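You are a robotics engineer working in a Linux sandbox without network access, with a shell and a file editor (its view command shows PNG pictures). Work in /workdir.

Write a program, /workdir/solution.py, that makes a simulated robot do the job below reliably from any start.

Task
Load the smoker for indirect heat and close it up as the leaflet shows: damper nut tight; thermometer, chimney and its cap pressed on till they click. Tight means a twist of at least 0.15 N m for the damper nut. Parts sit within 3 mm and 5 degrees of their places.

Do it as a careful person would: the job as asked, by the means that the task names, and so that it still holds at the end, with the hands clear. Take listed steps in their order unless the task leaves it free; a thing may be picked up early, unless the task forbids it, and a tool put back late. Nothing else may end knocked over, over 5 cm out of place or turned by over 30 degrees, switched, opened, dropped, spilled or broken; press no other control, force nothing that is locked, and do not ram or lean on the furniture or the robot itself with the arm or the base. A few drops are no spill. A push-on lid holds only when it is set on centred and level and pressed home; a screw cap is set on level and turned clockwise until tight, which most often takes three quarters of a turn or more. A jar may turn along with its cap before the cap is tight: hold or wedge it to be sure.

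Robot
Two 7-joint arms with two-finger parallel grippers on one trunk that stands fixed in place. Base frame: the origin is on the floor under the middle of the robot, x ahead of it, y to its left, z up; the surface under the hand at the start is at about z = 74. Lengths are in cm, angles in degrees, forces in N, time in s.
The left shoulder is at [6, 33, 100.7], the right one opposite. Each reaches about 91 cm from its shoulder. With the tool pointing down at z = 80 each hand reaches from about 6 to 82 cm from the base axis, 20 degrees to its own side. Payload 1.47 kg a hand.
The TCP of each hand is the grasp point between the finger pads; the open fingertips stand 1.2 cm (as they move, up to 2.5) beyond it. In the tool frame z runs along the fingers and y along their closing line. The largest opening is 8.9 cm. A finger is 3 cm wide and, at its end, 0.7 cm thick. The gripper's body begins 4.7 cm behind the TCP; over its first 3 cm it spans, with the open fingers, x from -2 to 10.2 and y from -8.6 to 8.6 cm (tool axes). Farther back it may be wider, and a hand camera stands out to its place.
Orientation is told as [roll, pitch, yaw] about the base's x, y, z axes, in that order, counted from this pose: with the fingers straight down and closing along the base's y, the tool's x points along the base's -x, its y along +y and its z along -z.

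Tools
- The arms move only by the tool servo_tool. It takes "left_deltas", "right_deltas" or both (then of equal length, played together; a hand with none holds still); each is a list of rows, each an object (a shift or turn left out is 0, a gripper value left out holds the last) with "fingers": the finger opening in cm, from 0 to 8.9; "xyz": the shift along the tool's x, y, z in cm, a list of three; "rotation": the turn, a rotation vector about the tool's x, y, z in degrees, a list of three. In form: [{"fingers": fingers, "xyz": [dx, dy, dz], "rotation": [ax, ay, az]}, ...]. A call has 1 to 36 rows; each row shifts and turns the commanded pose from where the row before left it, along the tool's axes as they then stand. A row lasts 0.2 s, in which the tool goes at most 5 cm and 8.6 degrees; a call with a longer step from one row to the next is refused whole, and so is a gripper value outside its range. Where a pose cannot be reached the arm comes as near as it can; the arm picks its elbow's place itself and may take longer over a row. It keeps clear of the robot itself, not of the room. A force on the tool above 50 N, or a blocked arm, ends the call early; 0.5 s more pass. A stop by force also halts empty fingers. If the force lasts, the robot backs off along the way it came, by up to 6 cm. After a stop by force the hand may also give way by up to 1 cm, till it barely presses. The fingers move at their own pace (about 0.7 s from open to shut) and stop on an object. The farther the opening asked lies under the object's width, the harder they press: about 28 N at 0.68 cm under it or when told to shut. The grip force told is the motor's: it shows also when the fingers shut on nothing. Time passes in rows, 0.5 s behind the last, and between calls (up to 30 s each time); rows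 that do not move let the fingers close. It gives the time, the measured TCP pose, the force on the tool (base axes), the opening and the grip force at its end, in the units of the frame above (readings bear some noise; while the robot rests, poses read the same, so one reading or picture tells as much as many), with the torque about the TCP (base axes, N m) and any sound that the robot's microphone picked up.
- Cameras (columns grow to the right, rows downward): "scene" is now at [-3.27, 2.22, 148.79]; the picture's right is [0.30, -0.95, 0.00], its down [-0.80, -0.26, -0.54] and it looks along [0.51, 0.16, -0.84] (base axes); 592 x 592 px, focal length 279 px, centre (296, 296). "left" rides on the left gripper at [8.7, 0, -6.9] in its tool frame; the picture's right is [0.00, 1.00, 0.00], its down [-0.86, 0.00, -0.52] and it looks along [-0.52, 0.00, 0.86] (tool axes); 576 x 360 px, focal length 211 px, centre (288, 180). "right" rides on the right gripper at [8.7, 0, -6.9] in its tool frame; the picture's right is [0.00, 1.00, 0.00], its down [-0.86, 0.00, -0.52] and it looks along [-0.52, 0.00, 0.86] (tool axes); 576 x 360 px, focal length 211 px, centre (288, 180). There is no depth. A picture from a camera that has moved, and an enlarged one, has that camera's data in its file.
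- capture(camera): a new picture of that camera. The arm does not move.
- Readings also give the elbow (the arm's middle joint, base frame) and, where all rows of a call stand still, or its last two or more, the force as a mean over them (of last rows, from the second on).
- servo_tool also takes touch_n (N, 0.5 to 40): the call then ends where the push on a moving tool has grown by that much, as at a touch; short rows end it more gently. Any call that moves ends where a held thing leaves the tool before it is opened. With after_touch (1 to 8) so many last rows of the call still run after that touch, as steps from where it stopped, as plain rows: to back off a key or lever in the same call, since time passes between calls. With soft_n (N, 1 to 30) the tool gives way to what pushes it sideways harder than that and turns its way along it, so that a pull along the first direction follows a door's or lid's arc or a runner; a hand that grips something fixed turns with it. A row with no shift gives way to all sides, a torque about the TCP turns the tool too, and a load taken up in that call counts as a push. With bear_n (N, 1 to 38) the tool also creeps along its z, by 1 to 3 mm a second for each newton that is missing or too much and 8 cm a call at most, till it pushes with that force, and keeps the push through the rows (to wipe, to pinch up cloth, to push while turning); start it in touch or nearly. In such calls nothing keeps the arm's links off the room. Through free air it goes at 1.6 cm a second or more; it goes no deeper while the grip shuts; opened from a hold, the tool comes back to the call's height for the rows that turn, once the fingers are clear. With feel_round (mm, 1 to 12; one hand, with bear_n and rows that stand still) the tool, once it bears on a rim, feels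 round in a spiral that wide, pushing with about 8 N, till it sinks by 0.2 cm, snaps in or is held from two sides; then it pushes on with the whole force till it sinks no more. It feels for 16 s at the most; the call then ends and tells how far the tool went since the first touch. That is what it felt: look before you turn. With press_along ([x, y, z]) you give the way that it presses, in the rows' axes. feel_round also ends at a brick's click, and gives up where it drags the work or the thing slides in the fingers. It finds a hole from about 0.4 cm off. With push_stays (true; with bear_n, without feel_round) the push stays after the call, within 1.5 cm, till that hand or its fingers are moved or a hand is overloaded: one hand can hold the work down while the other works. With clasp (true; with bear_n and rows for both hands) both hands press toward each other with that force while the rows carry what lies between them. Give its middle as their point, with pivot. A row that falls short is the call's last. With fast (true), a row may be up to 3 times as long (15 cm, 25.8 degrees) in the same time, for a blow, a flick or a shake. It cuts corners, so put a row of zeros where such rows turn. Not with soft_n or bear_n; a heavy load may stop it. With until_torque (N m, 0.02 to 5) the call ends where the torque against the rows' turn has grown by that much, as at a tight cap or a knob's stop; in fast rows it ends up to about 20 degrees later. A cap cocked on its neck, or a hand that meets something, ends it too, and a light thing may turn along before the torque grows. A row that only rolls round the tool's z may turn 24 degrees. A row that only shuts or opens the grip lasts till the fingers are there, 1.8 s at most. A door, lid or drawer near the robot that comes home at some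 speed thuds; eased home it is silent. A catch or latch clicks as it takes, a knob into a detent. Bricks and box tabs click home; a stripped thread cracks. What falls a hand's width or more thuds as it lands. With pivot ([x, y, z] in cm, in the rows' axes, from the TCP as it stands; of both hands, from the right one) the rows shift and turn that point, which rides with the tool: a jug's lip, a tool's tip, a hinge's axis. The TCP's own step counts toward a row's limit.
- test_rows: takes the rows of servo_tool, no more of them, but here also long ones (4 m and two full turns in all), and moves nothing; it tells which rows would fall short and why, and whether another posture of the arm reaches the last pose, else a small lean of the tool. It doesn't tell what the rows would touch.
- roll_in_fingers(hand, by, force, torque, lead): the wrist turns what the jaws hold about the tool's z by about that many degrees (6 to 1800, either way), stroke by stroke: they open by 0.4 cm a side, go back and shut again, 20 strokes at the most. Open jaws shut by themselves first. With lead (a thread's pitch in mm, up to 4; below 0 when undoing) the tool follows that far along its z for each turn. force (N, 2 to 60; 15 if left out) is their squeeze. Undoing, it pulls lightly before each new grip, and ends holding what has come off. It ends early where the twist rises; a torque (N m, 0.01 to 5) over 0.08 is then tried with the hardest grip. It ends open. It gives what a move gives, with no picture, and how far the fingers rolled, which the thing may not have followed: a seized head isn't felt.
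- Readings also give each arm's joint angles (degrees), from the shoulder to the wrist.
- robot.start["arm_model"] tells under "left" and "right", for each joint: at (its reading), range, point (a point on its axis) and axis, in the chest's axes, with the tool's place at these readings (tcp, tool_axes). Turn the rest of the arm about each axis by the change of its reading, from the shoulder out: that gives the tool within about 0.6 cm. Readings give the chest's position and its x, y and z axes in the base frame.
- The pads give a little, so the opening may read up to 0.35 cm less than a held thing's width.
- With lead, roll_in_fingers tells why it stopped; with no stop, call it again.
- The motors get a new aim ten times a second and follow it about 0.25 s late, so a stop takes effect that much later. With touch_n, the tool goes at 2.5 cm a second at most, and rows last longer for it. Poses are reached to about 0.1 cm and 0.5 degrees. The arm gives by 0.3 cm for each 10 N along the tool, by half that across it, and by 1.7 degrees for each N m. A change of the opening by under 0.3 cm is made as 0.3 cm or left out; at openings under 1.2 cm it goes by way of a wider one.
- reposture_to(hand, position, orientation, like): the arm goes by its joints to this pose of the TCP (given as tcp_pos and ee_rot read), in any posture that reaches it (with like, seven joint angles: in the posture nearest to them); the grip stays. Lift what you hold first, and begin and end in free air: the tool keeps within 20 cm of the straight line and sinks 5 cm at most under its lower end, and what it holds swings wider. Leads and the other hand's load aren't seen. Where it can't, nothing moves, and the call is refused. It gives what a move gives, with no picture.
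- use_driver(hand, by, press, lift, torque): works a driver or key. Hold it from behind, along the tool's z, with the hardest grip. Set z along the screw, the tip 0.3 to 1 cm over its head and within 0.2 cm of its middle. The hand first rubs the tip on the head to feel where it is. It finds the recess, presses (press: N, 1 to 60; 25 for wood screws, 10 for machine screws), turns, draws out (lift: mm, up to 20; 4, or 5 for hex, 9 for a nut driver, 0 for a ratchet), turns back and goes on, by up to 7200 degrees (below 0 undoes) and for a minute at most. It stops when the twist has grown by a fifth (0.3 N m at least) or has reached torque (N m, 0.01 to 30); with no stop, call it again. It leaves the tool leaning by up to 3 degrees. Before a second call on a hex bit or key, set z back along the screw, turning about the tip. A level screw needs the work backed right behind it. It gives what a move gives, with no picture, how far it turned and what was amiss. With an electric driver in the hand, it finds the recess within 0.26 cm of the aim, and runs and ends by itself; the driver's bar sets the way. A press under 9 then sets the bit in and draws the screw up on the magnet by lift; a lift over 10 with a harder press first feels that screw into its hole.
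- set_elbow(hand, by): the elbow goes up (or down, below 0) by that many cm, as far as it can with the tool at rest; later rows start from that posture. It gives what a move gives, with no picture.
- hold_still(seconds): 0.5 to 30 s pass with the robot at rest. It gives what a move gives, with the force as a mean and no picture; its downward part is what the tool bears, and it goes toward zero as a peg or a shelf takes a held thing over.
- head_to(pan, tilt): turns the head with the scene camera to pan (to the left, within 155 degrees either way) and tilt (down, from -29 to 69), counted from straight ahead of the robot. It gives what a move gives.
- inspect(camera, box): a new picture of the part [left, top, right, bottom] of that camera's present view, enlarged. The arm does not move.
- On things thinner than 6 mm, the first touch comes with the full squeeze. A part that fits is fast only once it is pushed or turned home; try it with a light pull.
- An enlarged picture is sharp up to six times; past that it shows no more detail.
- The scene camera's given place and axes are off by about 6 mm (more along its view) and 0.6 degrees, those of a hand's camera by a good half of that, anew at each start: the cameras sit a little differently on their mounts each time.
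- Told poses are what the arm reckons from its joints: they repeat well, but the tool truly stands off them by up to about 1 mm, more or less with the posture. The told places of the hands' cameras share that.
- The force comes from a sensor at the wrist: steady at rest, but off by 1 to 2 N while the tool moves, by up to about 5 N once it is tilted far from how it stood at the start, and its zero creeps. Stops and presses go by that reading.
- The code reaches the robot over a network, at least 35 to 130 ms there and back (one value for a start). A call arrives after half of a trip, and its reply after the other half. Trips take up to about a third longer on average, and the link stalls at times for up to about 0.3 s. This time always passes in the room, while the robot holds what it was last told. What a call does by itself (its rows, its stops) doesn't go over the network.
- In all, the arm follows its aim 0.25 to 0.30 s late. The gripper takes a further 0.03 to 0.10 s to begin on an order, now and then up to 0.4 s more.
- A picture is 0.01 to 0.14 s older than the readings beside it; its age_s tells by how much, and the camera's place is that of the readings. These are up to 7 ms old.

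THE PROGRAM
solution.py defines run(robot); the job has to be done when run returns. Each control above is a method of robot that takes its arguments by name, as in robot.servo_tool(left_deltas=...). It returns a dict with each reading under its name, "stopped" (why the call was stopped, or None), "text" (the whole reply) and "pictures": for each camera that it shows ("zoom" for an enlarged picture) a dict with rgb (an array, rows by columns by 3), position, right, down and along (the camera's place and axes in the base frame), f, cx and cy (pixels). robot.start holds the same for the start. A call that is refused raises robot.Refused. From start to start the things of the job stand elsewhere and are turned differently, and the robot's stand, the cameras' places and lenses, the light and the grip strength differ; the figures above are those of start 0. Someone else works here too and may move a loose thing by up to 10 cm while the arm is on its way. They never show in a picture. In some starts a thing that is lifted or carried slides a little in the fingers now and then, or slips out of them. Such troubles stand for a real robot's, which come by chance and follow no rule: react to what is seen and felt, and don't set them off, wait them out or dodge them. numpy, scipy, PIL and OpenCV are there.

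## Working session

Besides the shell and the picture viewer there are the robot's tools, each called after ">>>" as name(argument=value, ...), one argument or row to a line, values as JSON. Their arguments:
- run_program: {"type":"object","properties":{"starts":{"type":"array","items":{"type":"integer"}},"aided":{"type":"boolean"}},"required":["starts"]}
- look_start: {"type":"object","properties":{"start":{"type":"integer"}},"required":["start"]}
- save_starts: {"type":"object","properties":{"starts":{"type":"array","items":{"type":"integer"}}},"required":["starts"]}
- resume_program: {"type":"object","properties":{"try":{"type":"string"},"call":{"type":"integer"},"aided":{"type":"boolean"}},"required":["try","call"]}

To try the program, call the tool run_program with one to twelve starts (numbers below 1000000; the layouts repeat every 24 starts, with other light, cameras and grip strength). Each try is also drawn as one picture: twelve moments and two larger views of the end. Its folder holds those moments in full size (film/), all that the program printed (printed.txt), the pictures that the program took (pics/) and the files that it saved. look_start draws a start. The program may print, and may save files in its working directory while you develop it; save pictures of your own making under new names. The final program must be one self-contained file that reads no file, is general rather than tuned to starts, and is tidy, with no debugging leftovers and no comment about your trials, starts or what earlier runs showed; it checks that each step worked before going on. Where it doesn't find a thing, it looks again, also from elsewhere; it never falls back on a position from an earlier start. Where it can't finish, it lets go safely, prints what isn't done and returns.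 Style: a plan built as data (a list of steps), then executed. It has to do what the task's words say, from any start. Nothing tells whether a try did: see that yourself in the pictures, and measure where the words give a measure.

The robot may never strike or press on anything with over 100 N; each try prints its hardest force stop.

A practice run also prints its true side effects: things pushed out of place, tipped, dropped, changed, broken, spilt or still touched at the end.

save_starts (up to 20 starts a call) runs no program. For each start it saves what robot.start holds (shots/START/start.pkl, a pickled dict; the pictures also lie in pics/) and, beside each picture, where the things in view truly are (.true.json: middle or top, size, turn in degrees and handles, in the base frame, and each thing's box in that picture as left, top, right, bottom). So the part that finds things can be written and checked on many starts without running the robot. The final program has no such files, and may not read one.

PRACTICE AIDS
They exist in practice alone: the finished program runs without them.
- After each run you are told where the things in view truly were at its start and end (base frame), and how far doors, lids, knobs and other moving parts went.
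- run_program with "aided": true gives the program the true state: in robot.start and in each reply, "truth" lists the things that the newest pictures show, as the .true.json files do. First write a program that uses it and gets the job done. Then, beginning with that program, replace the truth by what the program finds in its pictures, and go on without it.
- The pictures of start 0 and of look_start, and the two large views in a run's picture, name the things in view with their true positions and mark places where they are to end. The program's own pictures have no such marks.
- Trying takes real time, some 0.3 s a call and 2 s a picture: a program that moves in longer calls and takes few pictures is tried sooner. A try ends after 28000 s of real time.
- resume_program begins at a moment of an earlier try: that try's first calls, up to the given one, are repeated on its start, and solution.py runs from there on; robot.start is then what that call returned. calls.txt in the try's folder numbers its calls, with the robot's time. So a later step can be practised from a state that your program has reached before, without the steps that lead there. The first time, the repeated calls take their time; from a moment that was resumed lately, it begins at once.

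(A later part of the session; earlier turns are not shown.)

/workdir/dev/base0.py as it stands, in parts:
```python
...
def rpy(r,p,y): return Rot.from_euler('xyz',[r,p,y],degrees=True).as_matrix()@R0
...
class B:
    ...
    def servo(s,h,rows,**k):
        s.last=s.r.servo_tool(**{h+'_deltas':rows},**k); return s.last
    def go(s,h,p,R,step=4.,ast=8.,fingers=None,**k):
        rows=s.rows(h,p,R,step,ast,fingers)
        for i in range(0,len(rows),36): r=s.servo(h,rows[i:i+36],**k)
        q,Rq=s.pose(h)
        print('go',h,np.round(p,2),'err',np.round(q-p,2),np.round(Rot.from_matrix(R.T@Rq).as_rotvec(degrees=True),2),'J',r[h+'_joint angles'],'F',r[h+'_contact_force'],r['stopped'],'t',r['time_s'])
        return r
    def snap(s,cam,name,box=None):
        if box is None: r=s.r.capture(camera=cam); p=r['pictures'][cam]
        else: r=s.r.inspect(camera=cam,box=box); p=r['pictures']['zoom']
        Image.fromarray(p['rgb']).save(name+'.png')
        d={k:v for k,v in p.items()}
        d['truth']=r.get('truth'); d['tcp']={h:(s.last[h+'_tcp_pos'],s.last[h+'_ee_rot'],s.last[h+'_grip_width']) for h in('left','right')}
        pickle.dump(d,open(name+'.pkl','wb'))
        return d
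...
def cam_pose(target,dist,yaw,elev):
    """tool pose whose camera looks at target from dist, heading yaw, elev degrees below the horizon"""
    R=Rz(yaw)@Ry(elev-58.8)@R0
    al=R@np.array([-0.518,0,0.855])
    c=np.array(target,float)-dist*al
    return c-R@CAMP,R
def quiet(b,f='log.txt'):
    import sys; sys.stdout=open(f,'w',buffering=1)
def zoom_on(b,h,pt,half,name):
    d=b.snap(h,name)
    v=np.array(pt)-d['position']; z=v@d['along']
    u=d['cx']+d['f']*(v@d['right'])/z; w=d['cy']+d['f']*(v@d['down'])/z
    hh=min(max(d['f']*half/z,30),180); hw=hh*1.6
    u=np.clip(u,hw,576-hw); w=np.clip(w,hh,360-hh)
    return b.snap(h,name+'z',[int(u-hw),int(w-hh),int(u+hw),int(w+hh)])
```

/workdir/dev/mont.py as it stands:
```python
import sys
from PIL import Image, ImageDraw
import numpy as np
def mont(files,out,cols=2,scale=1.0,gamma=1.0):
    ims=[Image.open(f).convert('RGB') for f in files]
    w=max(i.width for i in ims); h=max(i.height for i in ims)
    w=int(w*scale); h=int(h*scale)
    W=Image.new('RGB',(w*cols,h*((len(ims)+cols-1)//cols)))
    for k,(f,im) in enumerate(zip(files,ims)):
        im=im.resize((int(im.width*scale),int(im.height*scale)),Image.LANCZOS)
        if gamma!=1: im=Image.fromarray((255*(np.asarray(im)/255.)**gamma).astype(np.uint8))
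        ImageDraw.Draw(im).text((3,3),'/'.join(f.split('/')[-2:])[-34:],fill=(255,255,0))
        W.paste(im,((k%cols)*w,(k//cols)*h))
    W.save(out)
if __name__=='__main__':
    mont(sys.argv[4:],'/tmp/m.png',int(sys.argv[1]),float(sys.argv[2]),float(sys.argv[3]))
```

View /tmp/m.png

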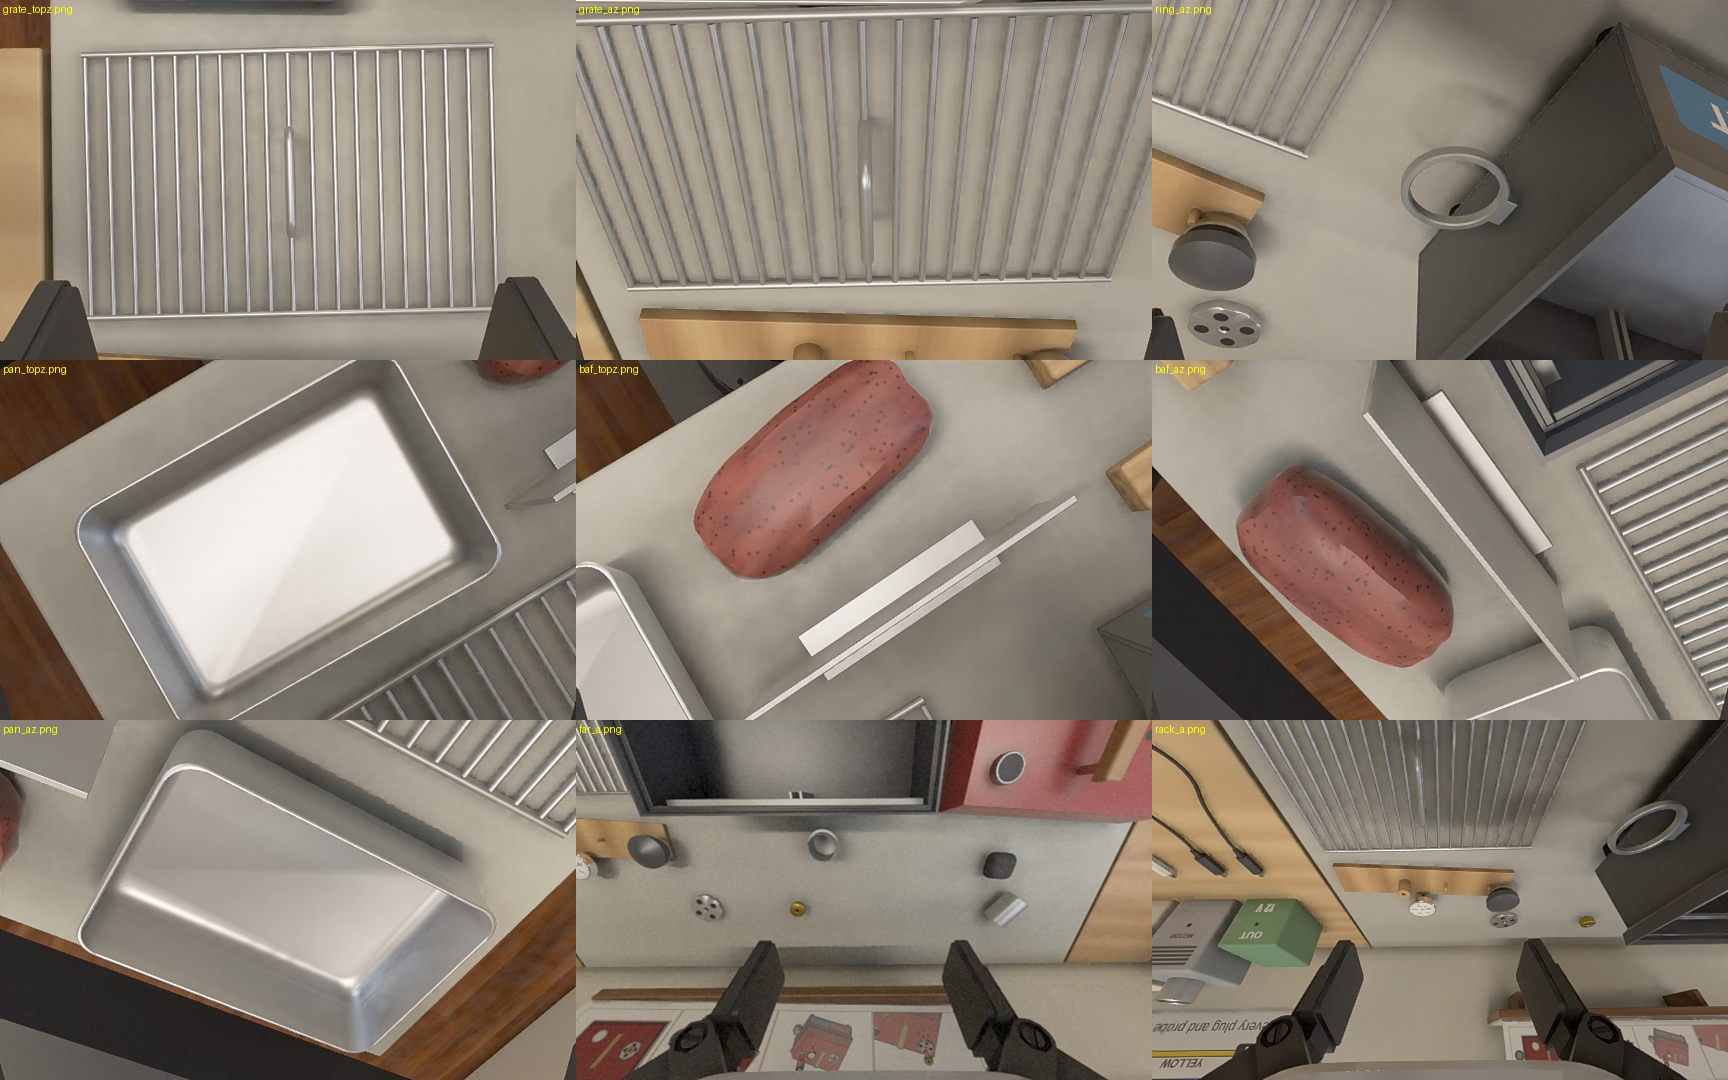

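```bash
cd /workdir; cat dev/base0.py - > solution.py <<'E'
def run(robot):
    b=B(robot); quiet(b)
    def v(h,name,t,d,yaw,el,half,more=()):
        p,R=cam_pose(t,d,yaw,el); b.go(h,p,R); zoom_on(b,h,t,half,name)
        for n,tt,hh in more: zoom_on(b,h,tt,hh,n)
    b.go('left',[35,40,110],rpy(0,0,0))
    # leaflet
    p,R=cam_pose([90,6,100],32,10,0); b.go('right',p,R)
    d=b.snap('right','leaf')
    for i in range(3):
        for j in range(3):
            b.snap('right',f'leaf{i}{j}',[110+j*110,20+i*80,110+j*110+160,20+i*80+100])
    b.go('right',[50,-20,105],rpy(0,0,0))
    v('right','th_a',[68.5,-22,76],22,0,25,3.5,[('cap_a',[66.5,-10.5,76],3.5),('dam_a',[75.8,-7.5,74.5],3.5)])
    v('right','th_b',[68.5,-22,76],26,20,12,3.5,[('cap_b',[66.5,-10.5,76],3.5),('dam_b',[75.8,-7.5,74.5],3.5)])
    b.go('right',[50,-20,105],rpy(0,0,0))
    v('right','ring_b',[50.5,-4,80],26,30,25,4)
    b.go('right',[40,-15,105],rpy(0,0,-20))
    # grippers
    b.go('right',[50,-12,100],rpy(0,0,0))
    b.go('left',[40,40,110],rpy(0,0,20))
    robot.head_to(pan=-12,tilt=42)
    b.snap('scene','g0'); b.snap('scene','g0z',[220,220,372,372])
    p,R=cam_pose([50,-12,104],36,-25,10); b.go('left',p+[0,0,0],R)
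    b.go('right',[50,-12,100],rpy(0,0,-25))
    for w in (8.9,5.2,2.5,0):
        b.servo('right',[{'fingers':w}]); zoom_on(b,'left',[50,-12,106],11,f'g_{w}'); b.snap('right',f'self_{w}')
    b.go('right',[50,-12,100],rpy(0,0,-115))
    for w in (0,8.9):
        b.servo('right',[{'fingers':w}]); zoom_on(b,'left',[50,-12,106],11,f'gs_{w}')
E
```

```text
(no output)
```

>>> run_program(
  starts=[0],
  aided=true,
)

```text
start 0: the program ran to its end; ended at 48 s after 62 calls; force stops 0; side effects: none; picture: runs/006_start0/film.png
truly, at the start (base frame, cm): smoker firebox middle [50.5, 10.6, 80.1], turned -90.0 degrees; charcoal basket middle [30.1, 60.4, 77.0], turned -84.0 degrees; charcoal briquette middle [36.4, 35.7, 75.4], turned -76.0 degrees; charcoal briquette middle [29.2, 33.8, 75.4], turned 15.0 degrees; charcoal briquette middle [26.5, 27.4, 75.4], turned 84.0 degrees; charcoal briquette middle [68.2, 41.5, 75.4], turned -95.0 degrees; charcoal briquette middle [36.8, 28.1, 75.4], turned -90.0 degrees; charcoal briquette middle [36.6, 18.4, 75.4], turned -114.0 degrees; hickory stick middle [29.8, 8.1, 75.2], turned 1.0 degrees; hickory stick middle [36.8, 8.7, 75.2], turned 4.0 degrees; heat baffle middle [36.2, -7.3, 77.2], turned 4.0 degrees; drip pan middle [32.9, -25.1, 76.1], turned -1.0 degrees; cooking grate middle [49.3, -21.7, 75.9], turned -89.0 degrees; peppered brisket piece middle [29.0, -7.7, 76.0], turned 11.0 degrees; smoker lid middle [52.2, 44.9, 79.2], turned -93.0 degrees; vent damper middle [75.8, -7.5, 74.4], turned -65.0 degrees
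truly, at the end (base frame, cm): smoker firebox middle [50.5, 10.6, 80.1], turned -90.0 degrees; charcoal basket middle [30.1, 60.4, 77.0], turned -84.0 degrees; charcoal briquette middle [68.2, 41.5, 75.4], turned -95.0 degrees; hickory stick middle [29.8, 8.1, 75.2], turned 1.0 degrees; hickory stick middle [36.8, 8.7, 75.2], turned 4.0 degrees; heat baffle middle [36.2, -7.3, 77.2], turned 4.0 degrees; drip pan middle [32.9, -25.1, 76.1], turned -1.0 degrees; cooking grate middle [49.3, -21.7, 75.9], turned -89.0 degrees; peppered brisket piece middle [29.0, -7.7, 76.0], turned 11.0 degrees; smoker lid middle [52.2, 44.9, 79.2], turned -93.0 degrees; vent damper middle [75.8, -7.5, 74.4], turned -65.0 degrees; damper nut middle [75.8, 8.6, 74.8], turned -53.0 degrees; lid thermometer middle [67.3, -22.8, 75.5], turned -116.0 degrees; chimney pipe middle [75.7, 44.2, 75.9], turned 53.0 degrees; chimney cap middle [65.3, -10.8, 76.6], turned 73.0 degrees; fittings board middle [63.7, -22.1, 75.5], turned -94.0 degrees
```

```bash
cd /workdir/runs/006_start0; cut -c1-150 log.txt|head -12; python3 ../../dev/mont.py 3 1 0.7 leaf??.png; python3 - <<'E'
import pickle,glob
seen={}
for f in sorted(glob.glob('*.pkl')):
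    d=pickle.load(open(f,'rb'))
    for t in d['truth']:
        k=(t['name'],tuple(t['centre']))
        if k not in seen:
            seen[k]=1
            if any(w in t['name'] for w in['nut','thermo','chim','cup','board']): print(f,t)
E
```

```text
go left [ 35  40 110] err [-0.01  0.03 -0.02] [ 0.2 -0.  -0.1] J [46.4, -48.2, -35.8, 124.1, -25.9, 97.2, -162.7] F [-0.3, 0.5, -0.1] None t 1.6
go right [ 68.75   2.25 103.86] err [-0.06  0.04 -0.08] [-0.01  0.3   0.05] J [76.0, 31.6, -53.8, 105.1, -13.7, 0.2, -136.5] F [0.7, 0.6, -0.6] None t
go right [ 50 -20 105] err [ 0.07 -0.04  0.04] [-0.2 -0.5  0.1] J [68.5, -6.9, -49.2, 108.2, -5.4, 75.8, -159.2] F [-0.1, -0.3, 0.0] None t 9.2
go right [ 59.63 -22.    84.4 ] err [-0.07 -0.06 -0.14] [ 0.33  0.3  -0.25] J [47.7, 17.4, -34.3, 138.2, 0.5, -4.9, -163.2] F [0.4, 0.5, -0.3] None t 
go right [ 54.93 -26.94  83.02] err [-0.03  0.03 -0.03] [-0.13 -0.    0.07] J [12.5, 19.8, -19.9, 150.7, -37.5, -41.4, -163.7] F [0.7, 0.3, -0.9] None
go right [ 50 -20 105] err [-0.02 -0.12  0.11] [ 0.2 -0.1 -0.2] J [50.1, 43.1, -71.7, 67.0, -139.6, -94.8, -11.4] F [-0.1, -0.5, 0.2] None t 19.1
go right [ 39.68 -10.25  90.09] err [-0.12  0.03 -0.25] [-0.16 -0.1  -0.08] J [157.2, 12.7, -133.6, 139.9, -140.4, -18.7, -38.9] F [0.7, 0.2, -0.2] No
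go right [ 40 -15 105] err [0.15 0.06 0.16] [ 0.1 -0.2  0.2] J [84.3, 35.8, -89.7, 91.6, -144.3, -88.3, 13.9] F [0.1, -0.1, -0.1] None t 23.9
go right [ 50 -12 100] err [-0.07 -0.07  0.02] [ 0.   0.4 -0.1] J [55.3, 49.5, -68.8, 64.9, -134.9, -91.9, -2.4] F [0.3, 0.0, -0.4] None t 25.2
go left [ 40  40 110] err [ 0.09  0.03 -0.07] [-0.2  0.4  0.1] J [45.7, -35.6, -39.8, 117.7, -21.9, 91.4, -149.0] F [0.1, 0.3, -0.2] None t 26.5
go left [ 27.78  -1.64 112.24] err [0.   0.02 0.03] [-0.2 -0.3 -0. ] J [55.9, -40.8, 11.9, 143.8, -35.3, 43.2, -118.3] F [-0.1, 0.5, -0.2] None t 32.5
go right [ 50 -12 100] err [ 0.02  0.02 -0.04] [ 0.1  0.1 -0. ] J [55.9, 50.3, -70.6, 65.2, -133.4, -92.2, 22.0] F [0.1, -0.3, -0.1] None t 34.0
```

View /tmp/m.png

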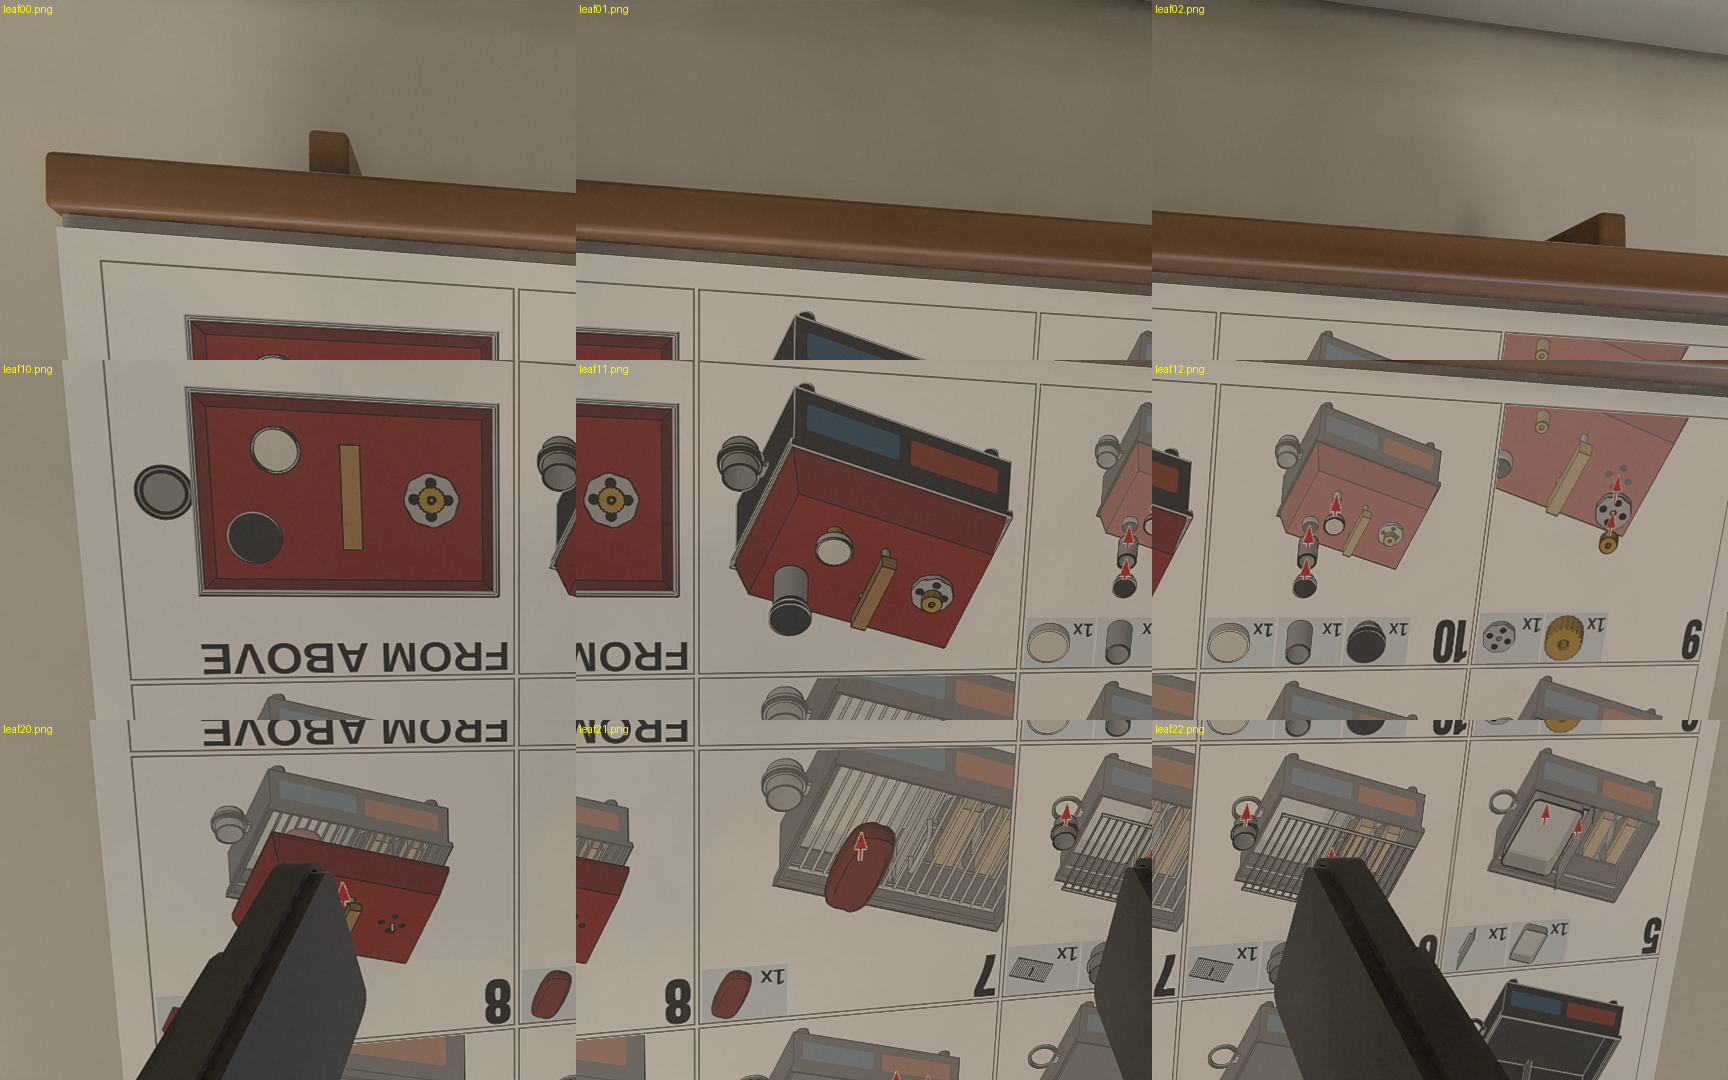

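```bash
cd /workdir/runs/006_start0; python3 ../../dev/mont.py 3 1 0.7 th_az.png cap_az.png dam_az.png th_bz.png cap_bz.png ring_bz.png g_8.9z.png g_5.2z.png g_0z.png gs_0z.png self_5.2.png self_0.png
```

```text
(no output)
```

View /tmp/m.png

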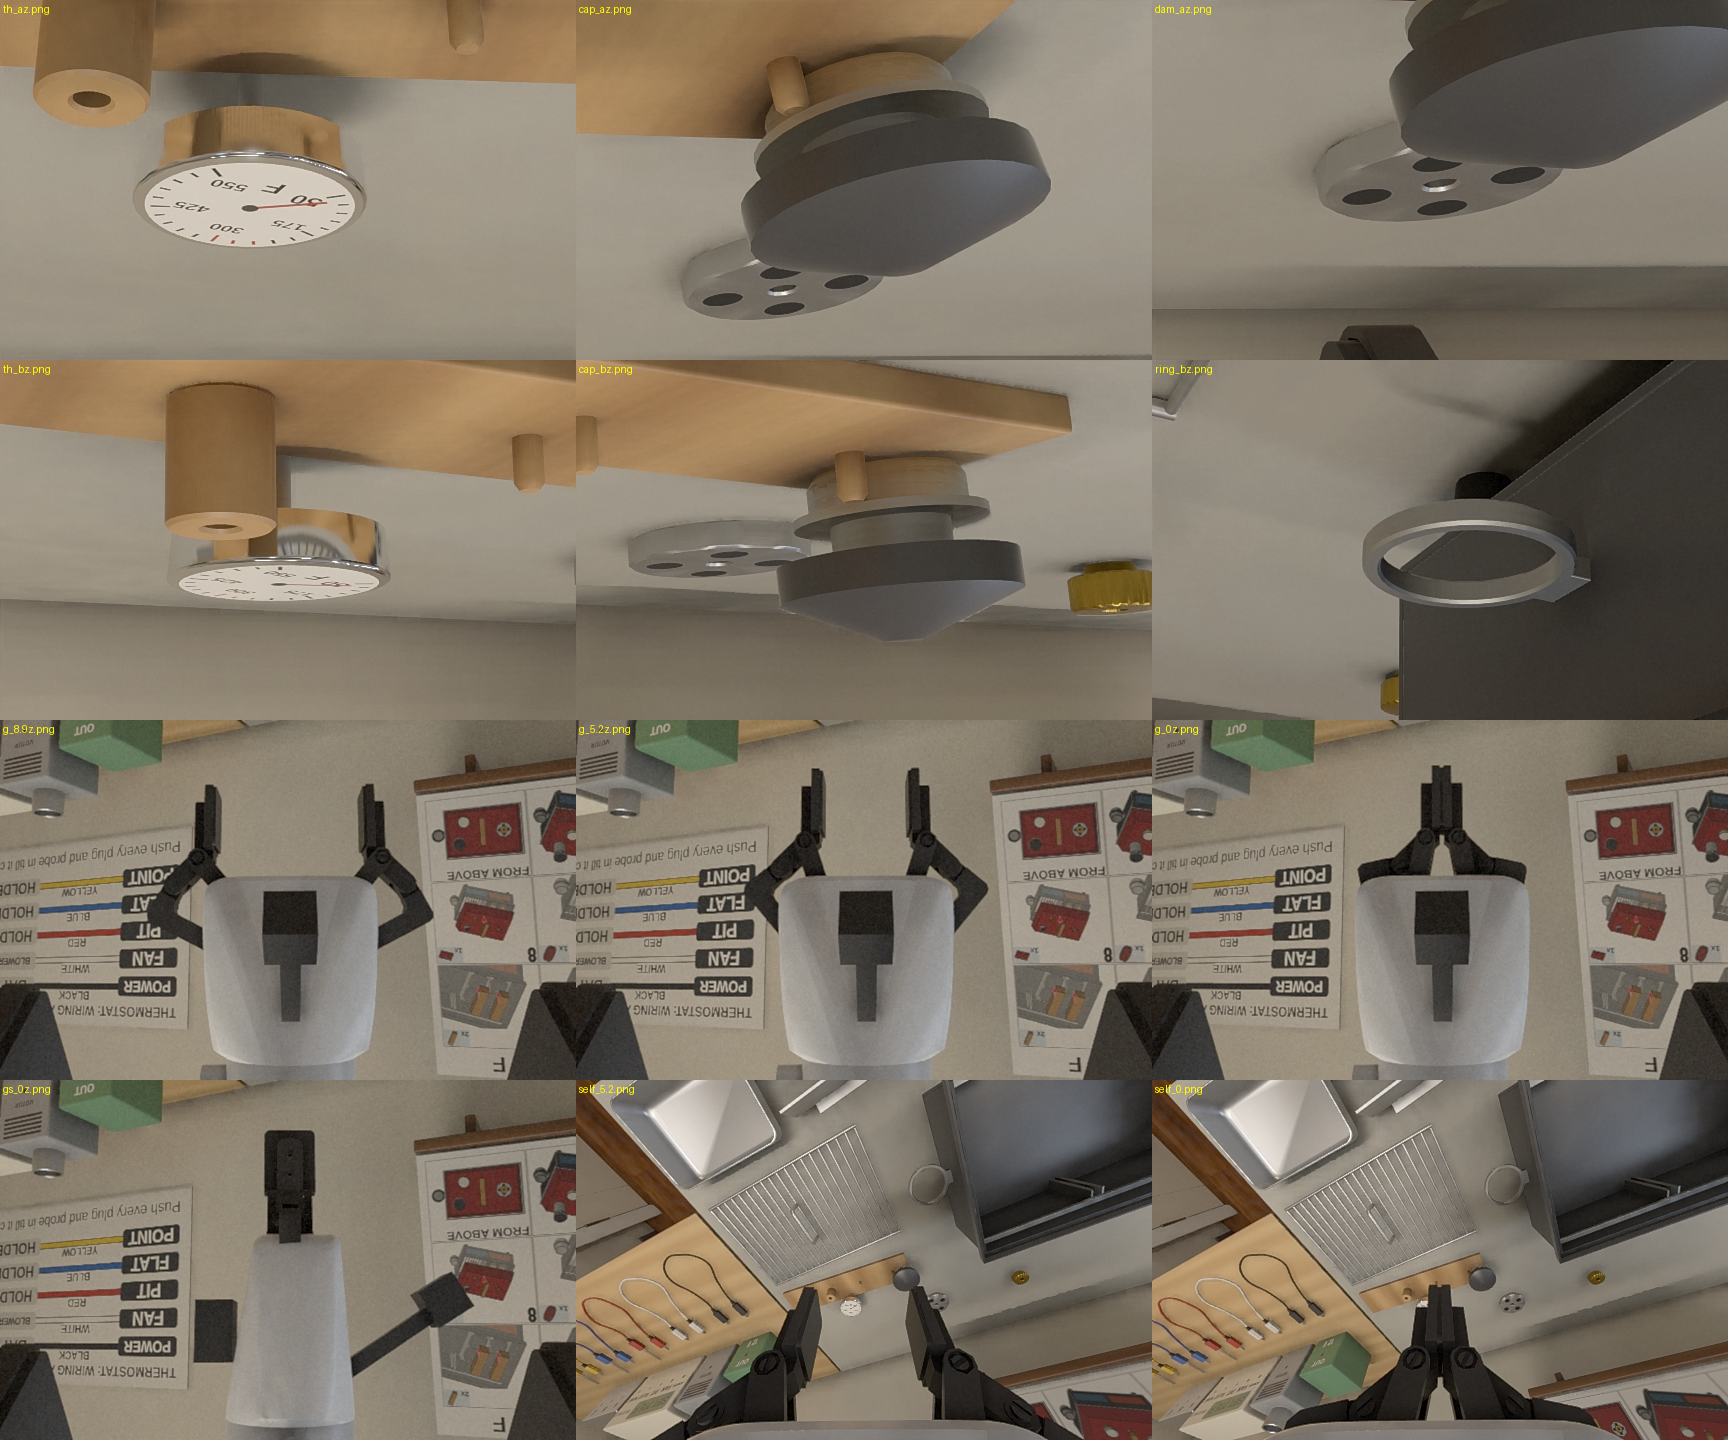

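```bash
cd /workdir
python3 - <<'E'
import pickle,sys,numpy as np
sys.path.insert(0,'dev')
from base0 import *
for s in range(12):
    st=pickle.load(open(f'shots/{s}/start.pkl','rb'))
    for h in('left','right'):
        p=st['pictures'][h]; R=rpy(*st[h+'_ee_rot']); t=np.array(st[h+'_tcp_pos'])
        C=np.array([p['right'],p['down'],p['along']])
        print(s,h[0],np.round(R.T@(p['position']-t),2),np.round(R.T@p['along'],3),np.round(R.T@p['right'],3),p['f'],p['rgb'].shape[:2],int(p['rgb'].mean()),end=' | ')
    print(st['pictures']['scene']['f'],st['chest position'],st['head pan, tilt'])
W=Image.new('RGB',(1728,1080))
for s in range(9):
    st=pickle.load(open(f'shots/{s+1}/start.pkl','rb'))
    W.paste(Image.fromarray(st['pictures']['right']['rgb']),((s%3)*576,(s//3)*360))
W.save('/tmp/m.png')
E
```

```text
0 l [ 8.62 -0.   -6.89] [-0.517 -0.001  0.856] [0.001 1.    0.002] 211.4 (360, 576) 83 | 0 r [ 8.64  0.12 -6.93] [-0.517 -0.001  0.856] [0.001 1.    0.002] 211.4 (360, 576) 89 | 278.8 [0.01, -0.01, 100.72] [17.7, 57.3]
1 l [ 8.66  0.01 -6.86] [-0.517  0.001  0.856] [-0.     1.    -0.001] 211.4 (360, 576) 86 | 1 r [ 8.77  0.04 -6.95] [-0.518 -0.     0.856] [-0.  1.  0.] 211.4 (360, 576) 80 | 243.8 [0.02, 0.0, 100.7] [18.5, 55.6]
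2 l [ 8.64 -0.05 -6.85] [-0.517  0.001  0.856] [ 0.001  1.    -0.001] 211.4 (360, 576) 71 | 2 r [ 8.59  0.03 -6.96] [-0.517  0.     0.856] [0.001 1.    0.   ] 211.4 (360, 576) 77 | 231.4 [-0.01, -0.0, 100.7] [20.7, 56.0]
3 l [ 8.66  0.01 -6.85] [-0.517 -0.     0.856] [-0.  1.  0.] 211.4 (360, 576) 86 | 3 r [ 8.64  0.1  -6.95] [-0.517 -0.     0.856] [0. 1. 0.] 211.4 (360, 576) 92 | 260.7 [-0.01, -0.0, 100.7] [3.4, 55.0]
4 l [ 8.63 -0.02 -6.88] [-0.516 -0.001  0.856] [0.001 1.    0.001] 211.4 (360, 576) 93 | 4 r [ 8.68  0.08 -6.96] [-0.516 -0.     0.857] [0.001 1.    0.001] 211.4 (360, 576) 79 | 290.4 [0.01, -0.01, 100.7] [7.6, 51.7]
5 l [ 8.69 -0.01 -6.85] [-0.518 -0.     0.855] [0. 1. 0.] 211.4 (360, 576) 117 | 5 r [ 8.68 -0.13 -6.92] [-0.519 -0.     0.855] [0. 1. 0.] 211.4 (360, 576) 97 | 303.2 [-0.01, 0.02, 100.7] [13.5, 56.0]
6 l [ 8.67  0.04 -6.89] [-0.517  0.001  0.856] [0.001 1.    0.   ] 211.4 (360, 576) 83 | 6 r [ 8.74 -0.09 -6.92] [-0.517  0.002  0.856] [ 0.003  1.    -0.001] 211.4 (360, 576) 83 | 252.2 [-0.04, -0.0, 100.7] [18.5, 59.3]
7 l [ 8.64  0.01 -6.85] [-0.517 -0.     0.856] [-0.  1.  0.] 211.4 (360, 576) 102 | 7 r [ 8.75  0.09 -6.91] [-0.516  0.     0.857] [-0.  1. -0.] 211.4 (360, 576) 76 | 224.8 [-0.0, 0.01, 100.69] [13.2, 56.6]
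8 l [ 8.68  0.01 -6.87] [-0.516 -0.001  0.857] [0.001 1.    0.002] 211.4 (360, 576) 81 | 8 r [ 8.74 -0.03 -6.94] [-0.516 -0.     0.857] [0.001 1.    0.001] 211.4 (360, 576) 87 | 238.5 [0.01, 0.02, 100.71] [18.1, 58.0]
9 l [ 8.63 -0.   -6.85] [-0.516  0.001  0.857] [-0.     1.    -0.001] 211.4 (360, 576) 74 | 9 r [ 8.62  0.07 -6.93] [-0.516  0.002  0.857] [ 0.     1.    -0.002] 211.4 (360, 576) 76 | 225.2 [-0.01, -0.01, 100.71] [7.0, 54.0]
10 l [ 8.71  0.   -6.88] [-0.516 -0.     0.856] [-0.001  1.     0.   ] 211.4 (360, 576) 95 | 10 r [ 8.61 -0.05 -6.96] [-0.516  0.     0.857] [0.001 1.    0.   ] 211.4 (360, 576) 83 | 233.8 [0.0, 0.0, 100.7] [10.2, 55.7]
11 l [ 8.64  0.02 -6.9 ] [-0.516  0.     0.856] [0.001 1.    0.   ] 211.4 (360, 576) 89 | 11 r [ 8.75 -0.02 -6.95] [-0.517 -0.     0.856] [0.001 1.    0.001] 211.4 (360, 576) 91 | 263.0 [0.01, -0.0, 100.68] [3.6, 55.7]
```

View /tmp/m.png

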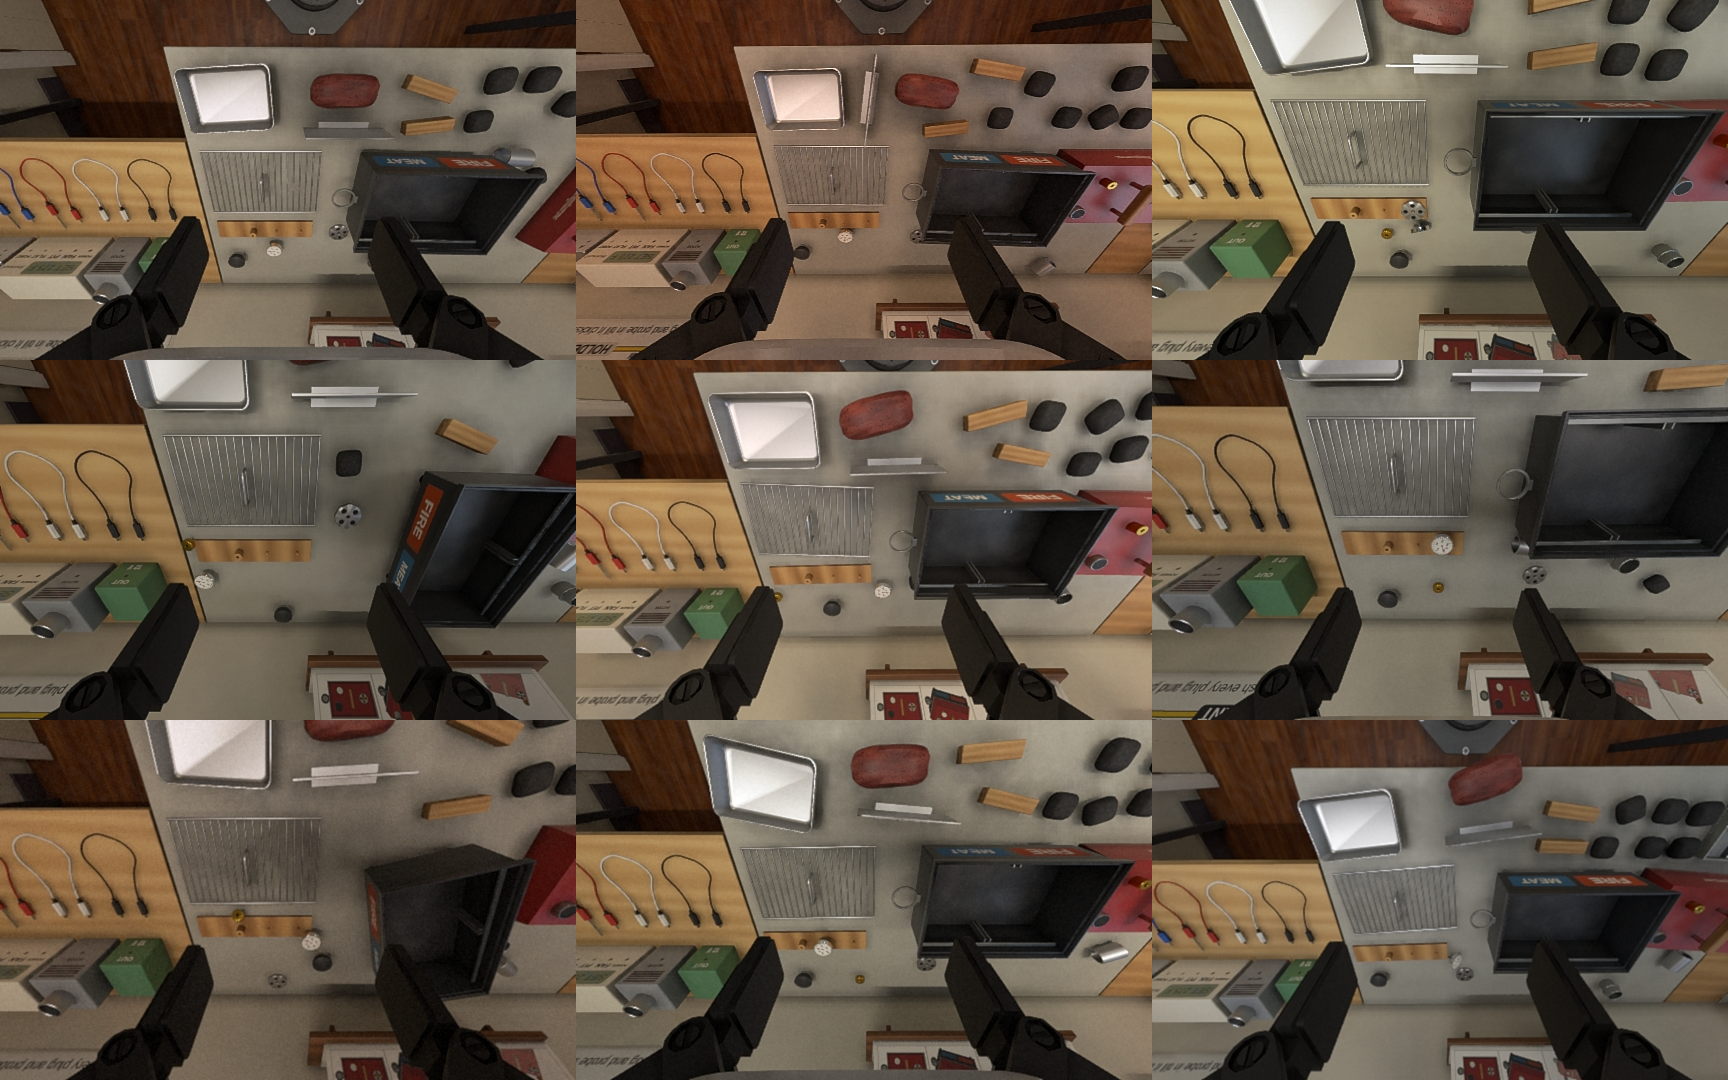

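```bash
cd /workdir; python3 - <<'E'
import pickle,sys,glob,numpy as np
sys.path.insert(0,'dev')
from base0 import *
for f in sorted(glob.glob('runs/005_start0/*[!z].pkl')):
    p=pickle.load(open(f,'rb'))
    for h in('left','right'):
        t,e,w=p['tcp'][h]; R=rpy(*e); o=R.T@(p['position']-np.array(t))
        if np.linalg.norm(o)<12: print(h,np.round(o,2),np.round(R.T@p['along'],4),np.round(R.T@p['right'],4),e)
E
cat dev/base0.py - > solution.py <<'E'
def run(robot):
    b=B(robot); quiet(b)
    import json
    T={}
    def keep(d):
        for t in d['truth']: T[(t['name'],tuple(t['centre']))]=t
    keep(robot.start)
    def tiles(h,name):
        keep(b.snap(h,name))
        for i,x in enumerate((48,288)):
            for j,y in enumerate((0,140)):
                keep(b.snap(h,f'{name}_{i}{j}',[x,y,x+240,y+150]))
    b.go('left',[30,45,112],rpy(0,0,0)); b.go('right',[30,-40,112],rpy(0,0,0))
    robot.head_to(pan=8,tilt=50)
    keep(b.snap('scene','sc'))
    for i,x in enumerate((120,280)):
        keep(b.snap('scene',f'sc{i}',[x,170,x+200,370]))
    robot.head_to(pan=150,tilt=0)
    p,R=cam_pose([72,-22,75],38,0,68); b.go('right',p,R); tiles('right','R1')
    p,R=cam_pose([76,4,75],38,15,65); b.go('right',p,R); tiles('right','R2')
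    b.go('right',[30,-45,112],rpy(0,0,-60))
    p,R=cam_pose([74,34,75],38,5,66); b.go('left',p,R); tiles('left','L1')
    json.dump(list(T.values()),open('truth.json','w'))
E
```

```text
right [ 8.8  -0.19 -6.91] [-0.5174  0.0024  0.8558] [ 0.0023  1.     -0.0014] [0.0, -3.6, -120.0]
right [ 8.71  0.08 -6.91] [-5.189e-01 -6.000e-04  8.549e-01] [-3.e-04  1.e+00  6.e-04] [-0.1, 31.2, -30.1]
left [ 8.64  0.03 -6.87] [-0.5158 -0.0025  0.8567] [-0.0017  1.      0.0019] [0.2, -9.3, 60.2]
left [ 8.59  0.02 -6.87] [-0.5175 -0.0009  0.8557] [-1.2e-03  1.0e+00  3.0e-04] [-0.4, 31.4, -0.4]
left [ 8.63 -0.02 -6.87] [-5.177e-01 -6.000e-04  8.555e-01] [-3.e-04  1.e+00  6.e-04] [-0.1, -3.7, -0.1]
left [ 8.66  0.   -6.88] [-0.5167 -0.001   0.8562] [-1.1e-03  1.0e+00  5.0e-04] [0.0, 30.4, 0.0]
left [ 8.73  0.07 -6.88] [-5.152e-01 -7.000e-04  8.570e-01] [-2.2000e-03  1.0001e+00 -5.0000e-04] [-0.3, -8.7, 150.1]
left [ 8.62  0.   -6.84] [-0.5172 -0.0019  0.8559] [-0.0014  1.      0.0013] [-0.2, 31.5, 59.8]
left [ 8.62  0.02 -6.87] [-0.5171 -0.001   0.8559] [-6.e-04  1.e+00  7.e-04] [0.3, 6.0, 0.0]
left [ 8.64  0.01 -6.86] [-0.5174 -0.0015  0.8558] [-1.0e-04  1.0e+00  1.7e-03] [-0.3, 6.3, 0.0]
right [ 8.64  0.08 -6.95] [-0.5169  0.0009  0.856 ] [ 5.e-04  1.e+00 -6.e-04] [0.0, -13.9, -0.2]
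right [ 8.65  0.09 -6.92] [-0.5177 -0.0019  0.8556] [-4.e-04  1.e+00  2.e-03] [-0.3, 31.2, -0.3]
left [ 8.64  0.01 -6.88] [-0.5157 -0.0023  0.8567] [4.e-04 1.e+00 3.e-03] [0.2, -18.6, 0.1]
left [ 8.64 -0.01 -6.89] [-0.5163  0.0009  0.8564] [ 2.e-04  1.e+00 -9.e-04] [0.1, 30.8, 0.0]
right [ 8.74 -0.11 -6.91] [-0.5184  0.0034  0.8551] [ 5.0e-04  1.0e+00 -3.6e-03] [-0.1, -8.9, -149.9]
right [ 8.7   0.13 -7.  ] [-0.5155 -0.0011  0.8569] [-1.3e-03  1.0e+00  5.0e-04] [0.3, 31.4, -29.8]
right [ 8.67  0.06 -6.9 ] [-0.5186 -0.0026  0.855 ] [-0.0012  1.      0.0024] [0.2, -24.0, 0.1]
right [ 8.68  0.04 -6.97] [-0.5179 -0.0013  0.8554] [-2.e-03  1.e+00  3.e-04] [0.0, 19.8, -0.1]
right [ 8.66  0.13 -6.91] [-5.195e-01 -7.000e-04  8.546e-01] [-2.e-04  1.e+00  7.e-04] [-0.2, -13.6, 30.3]
```

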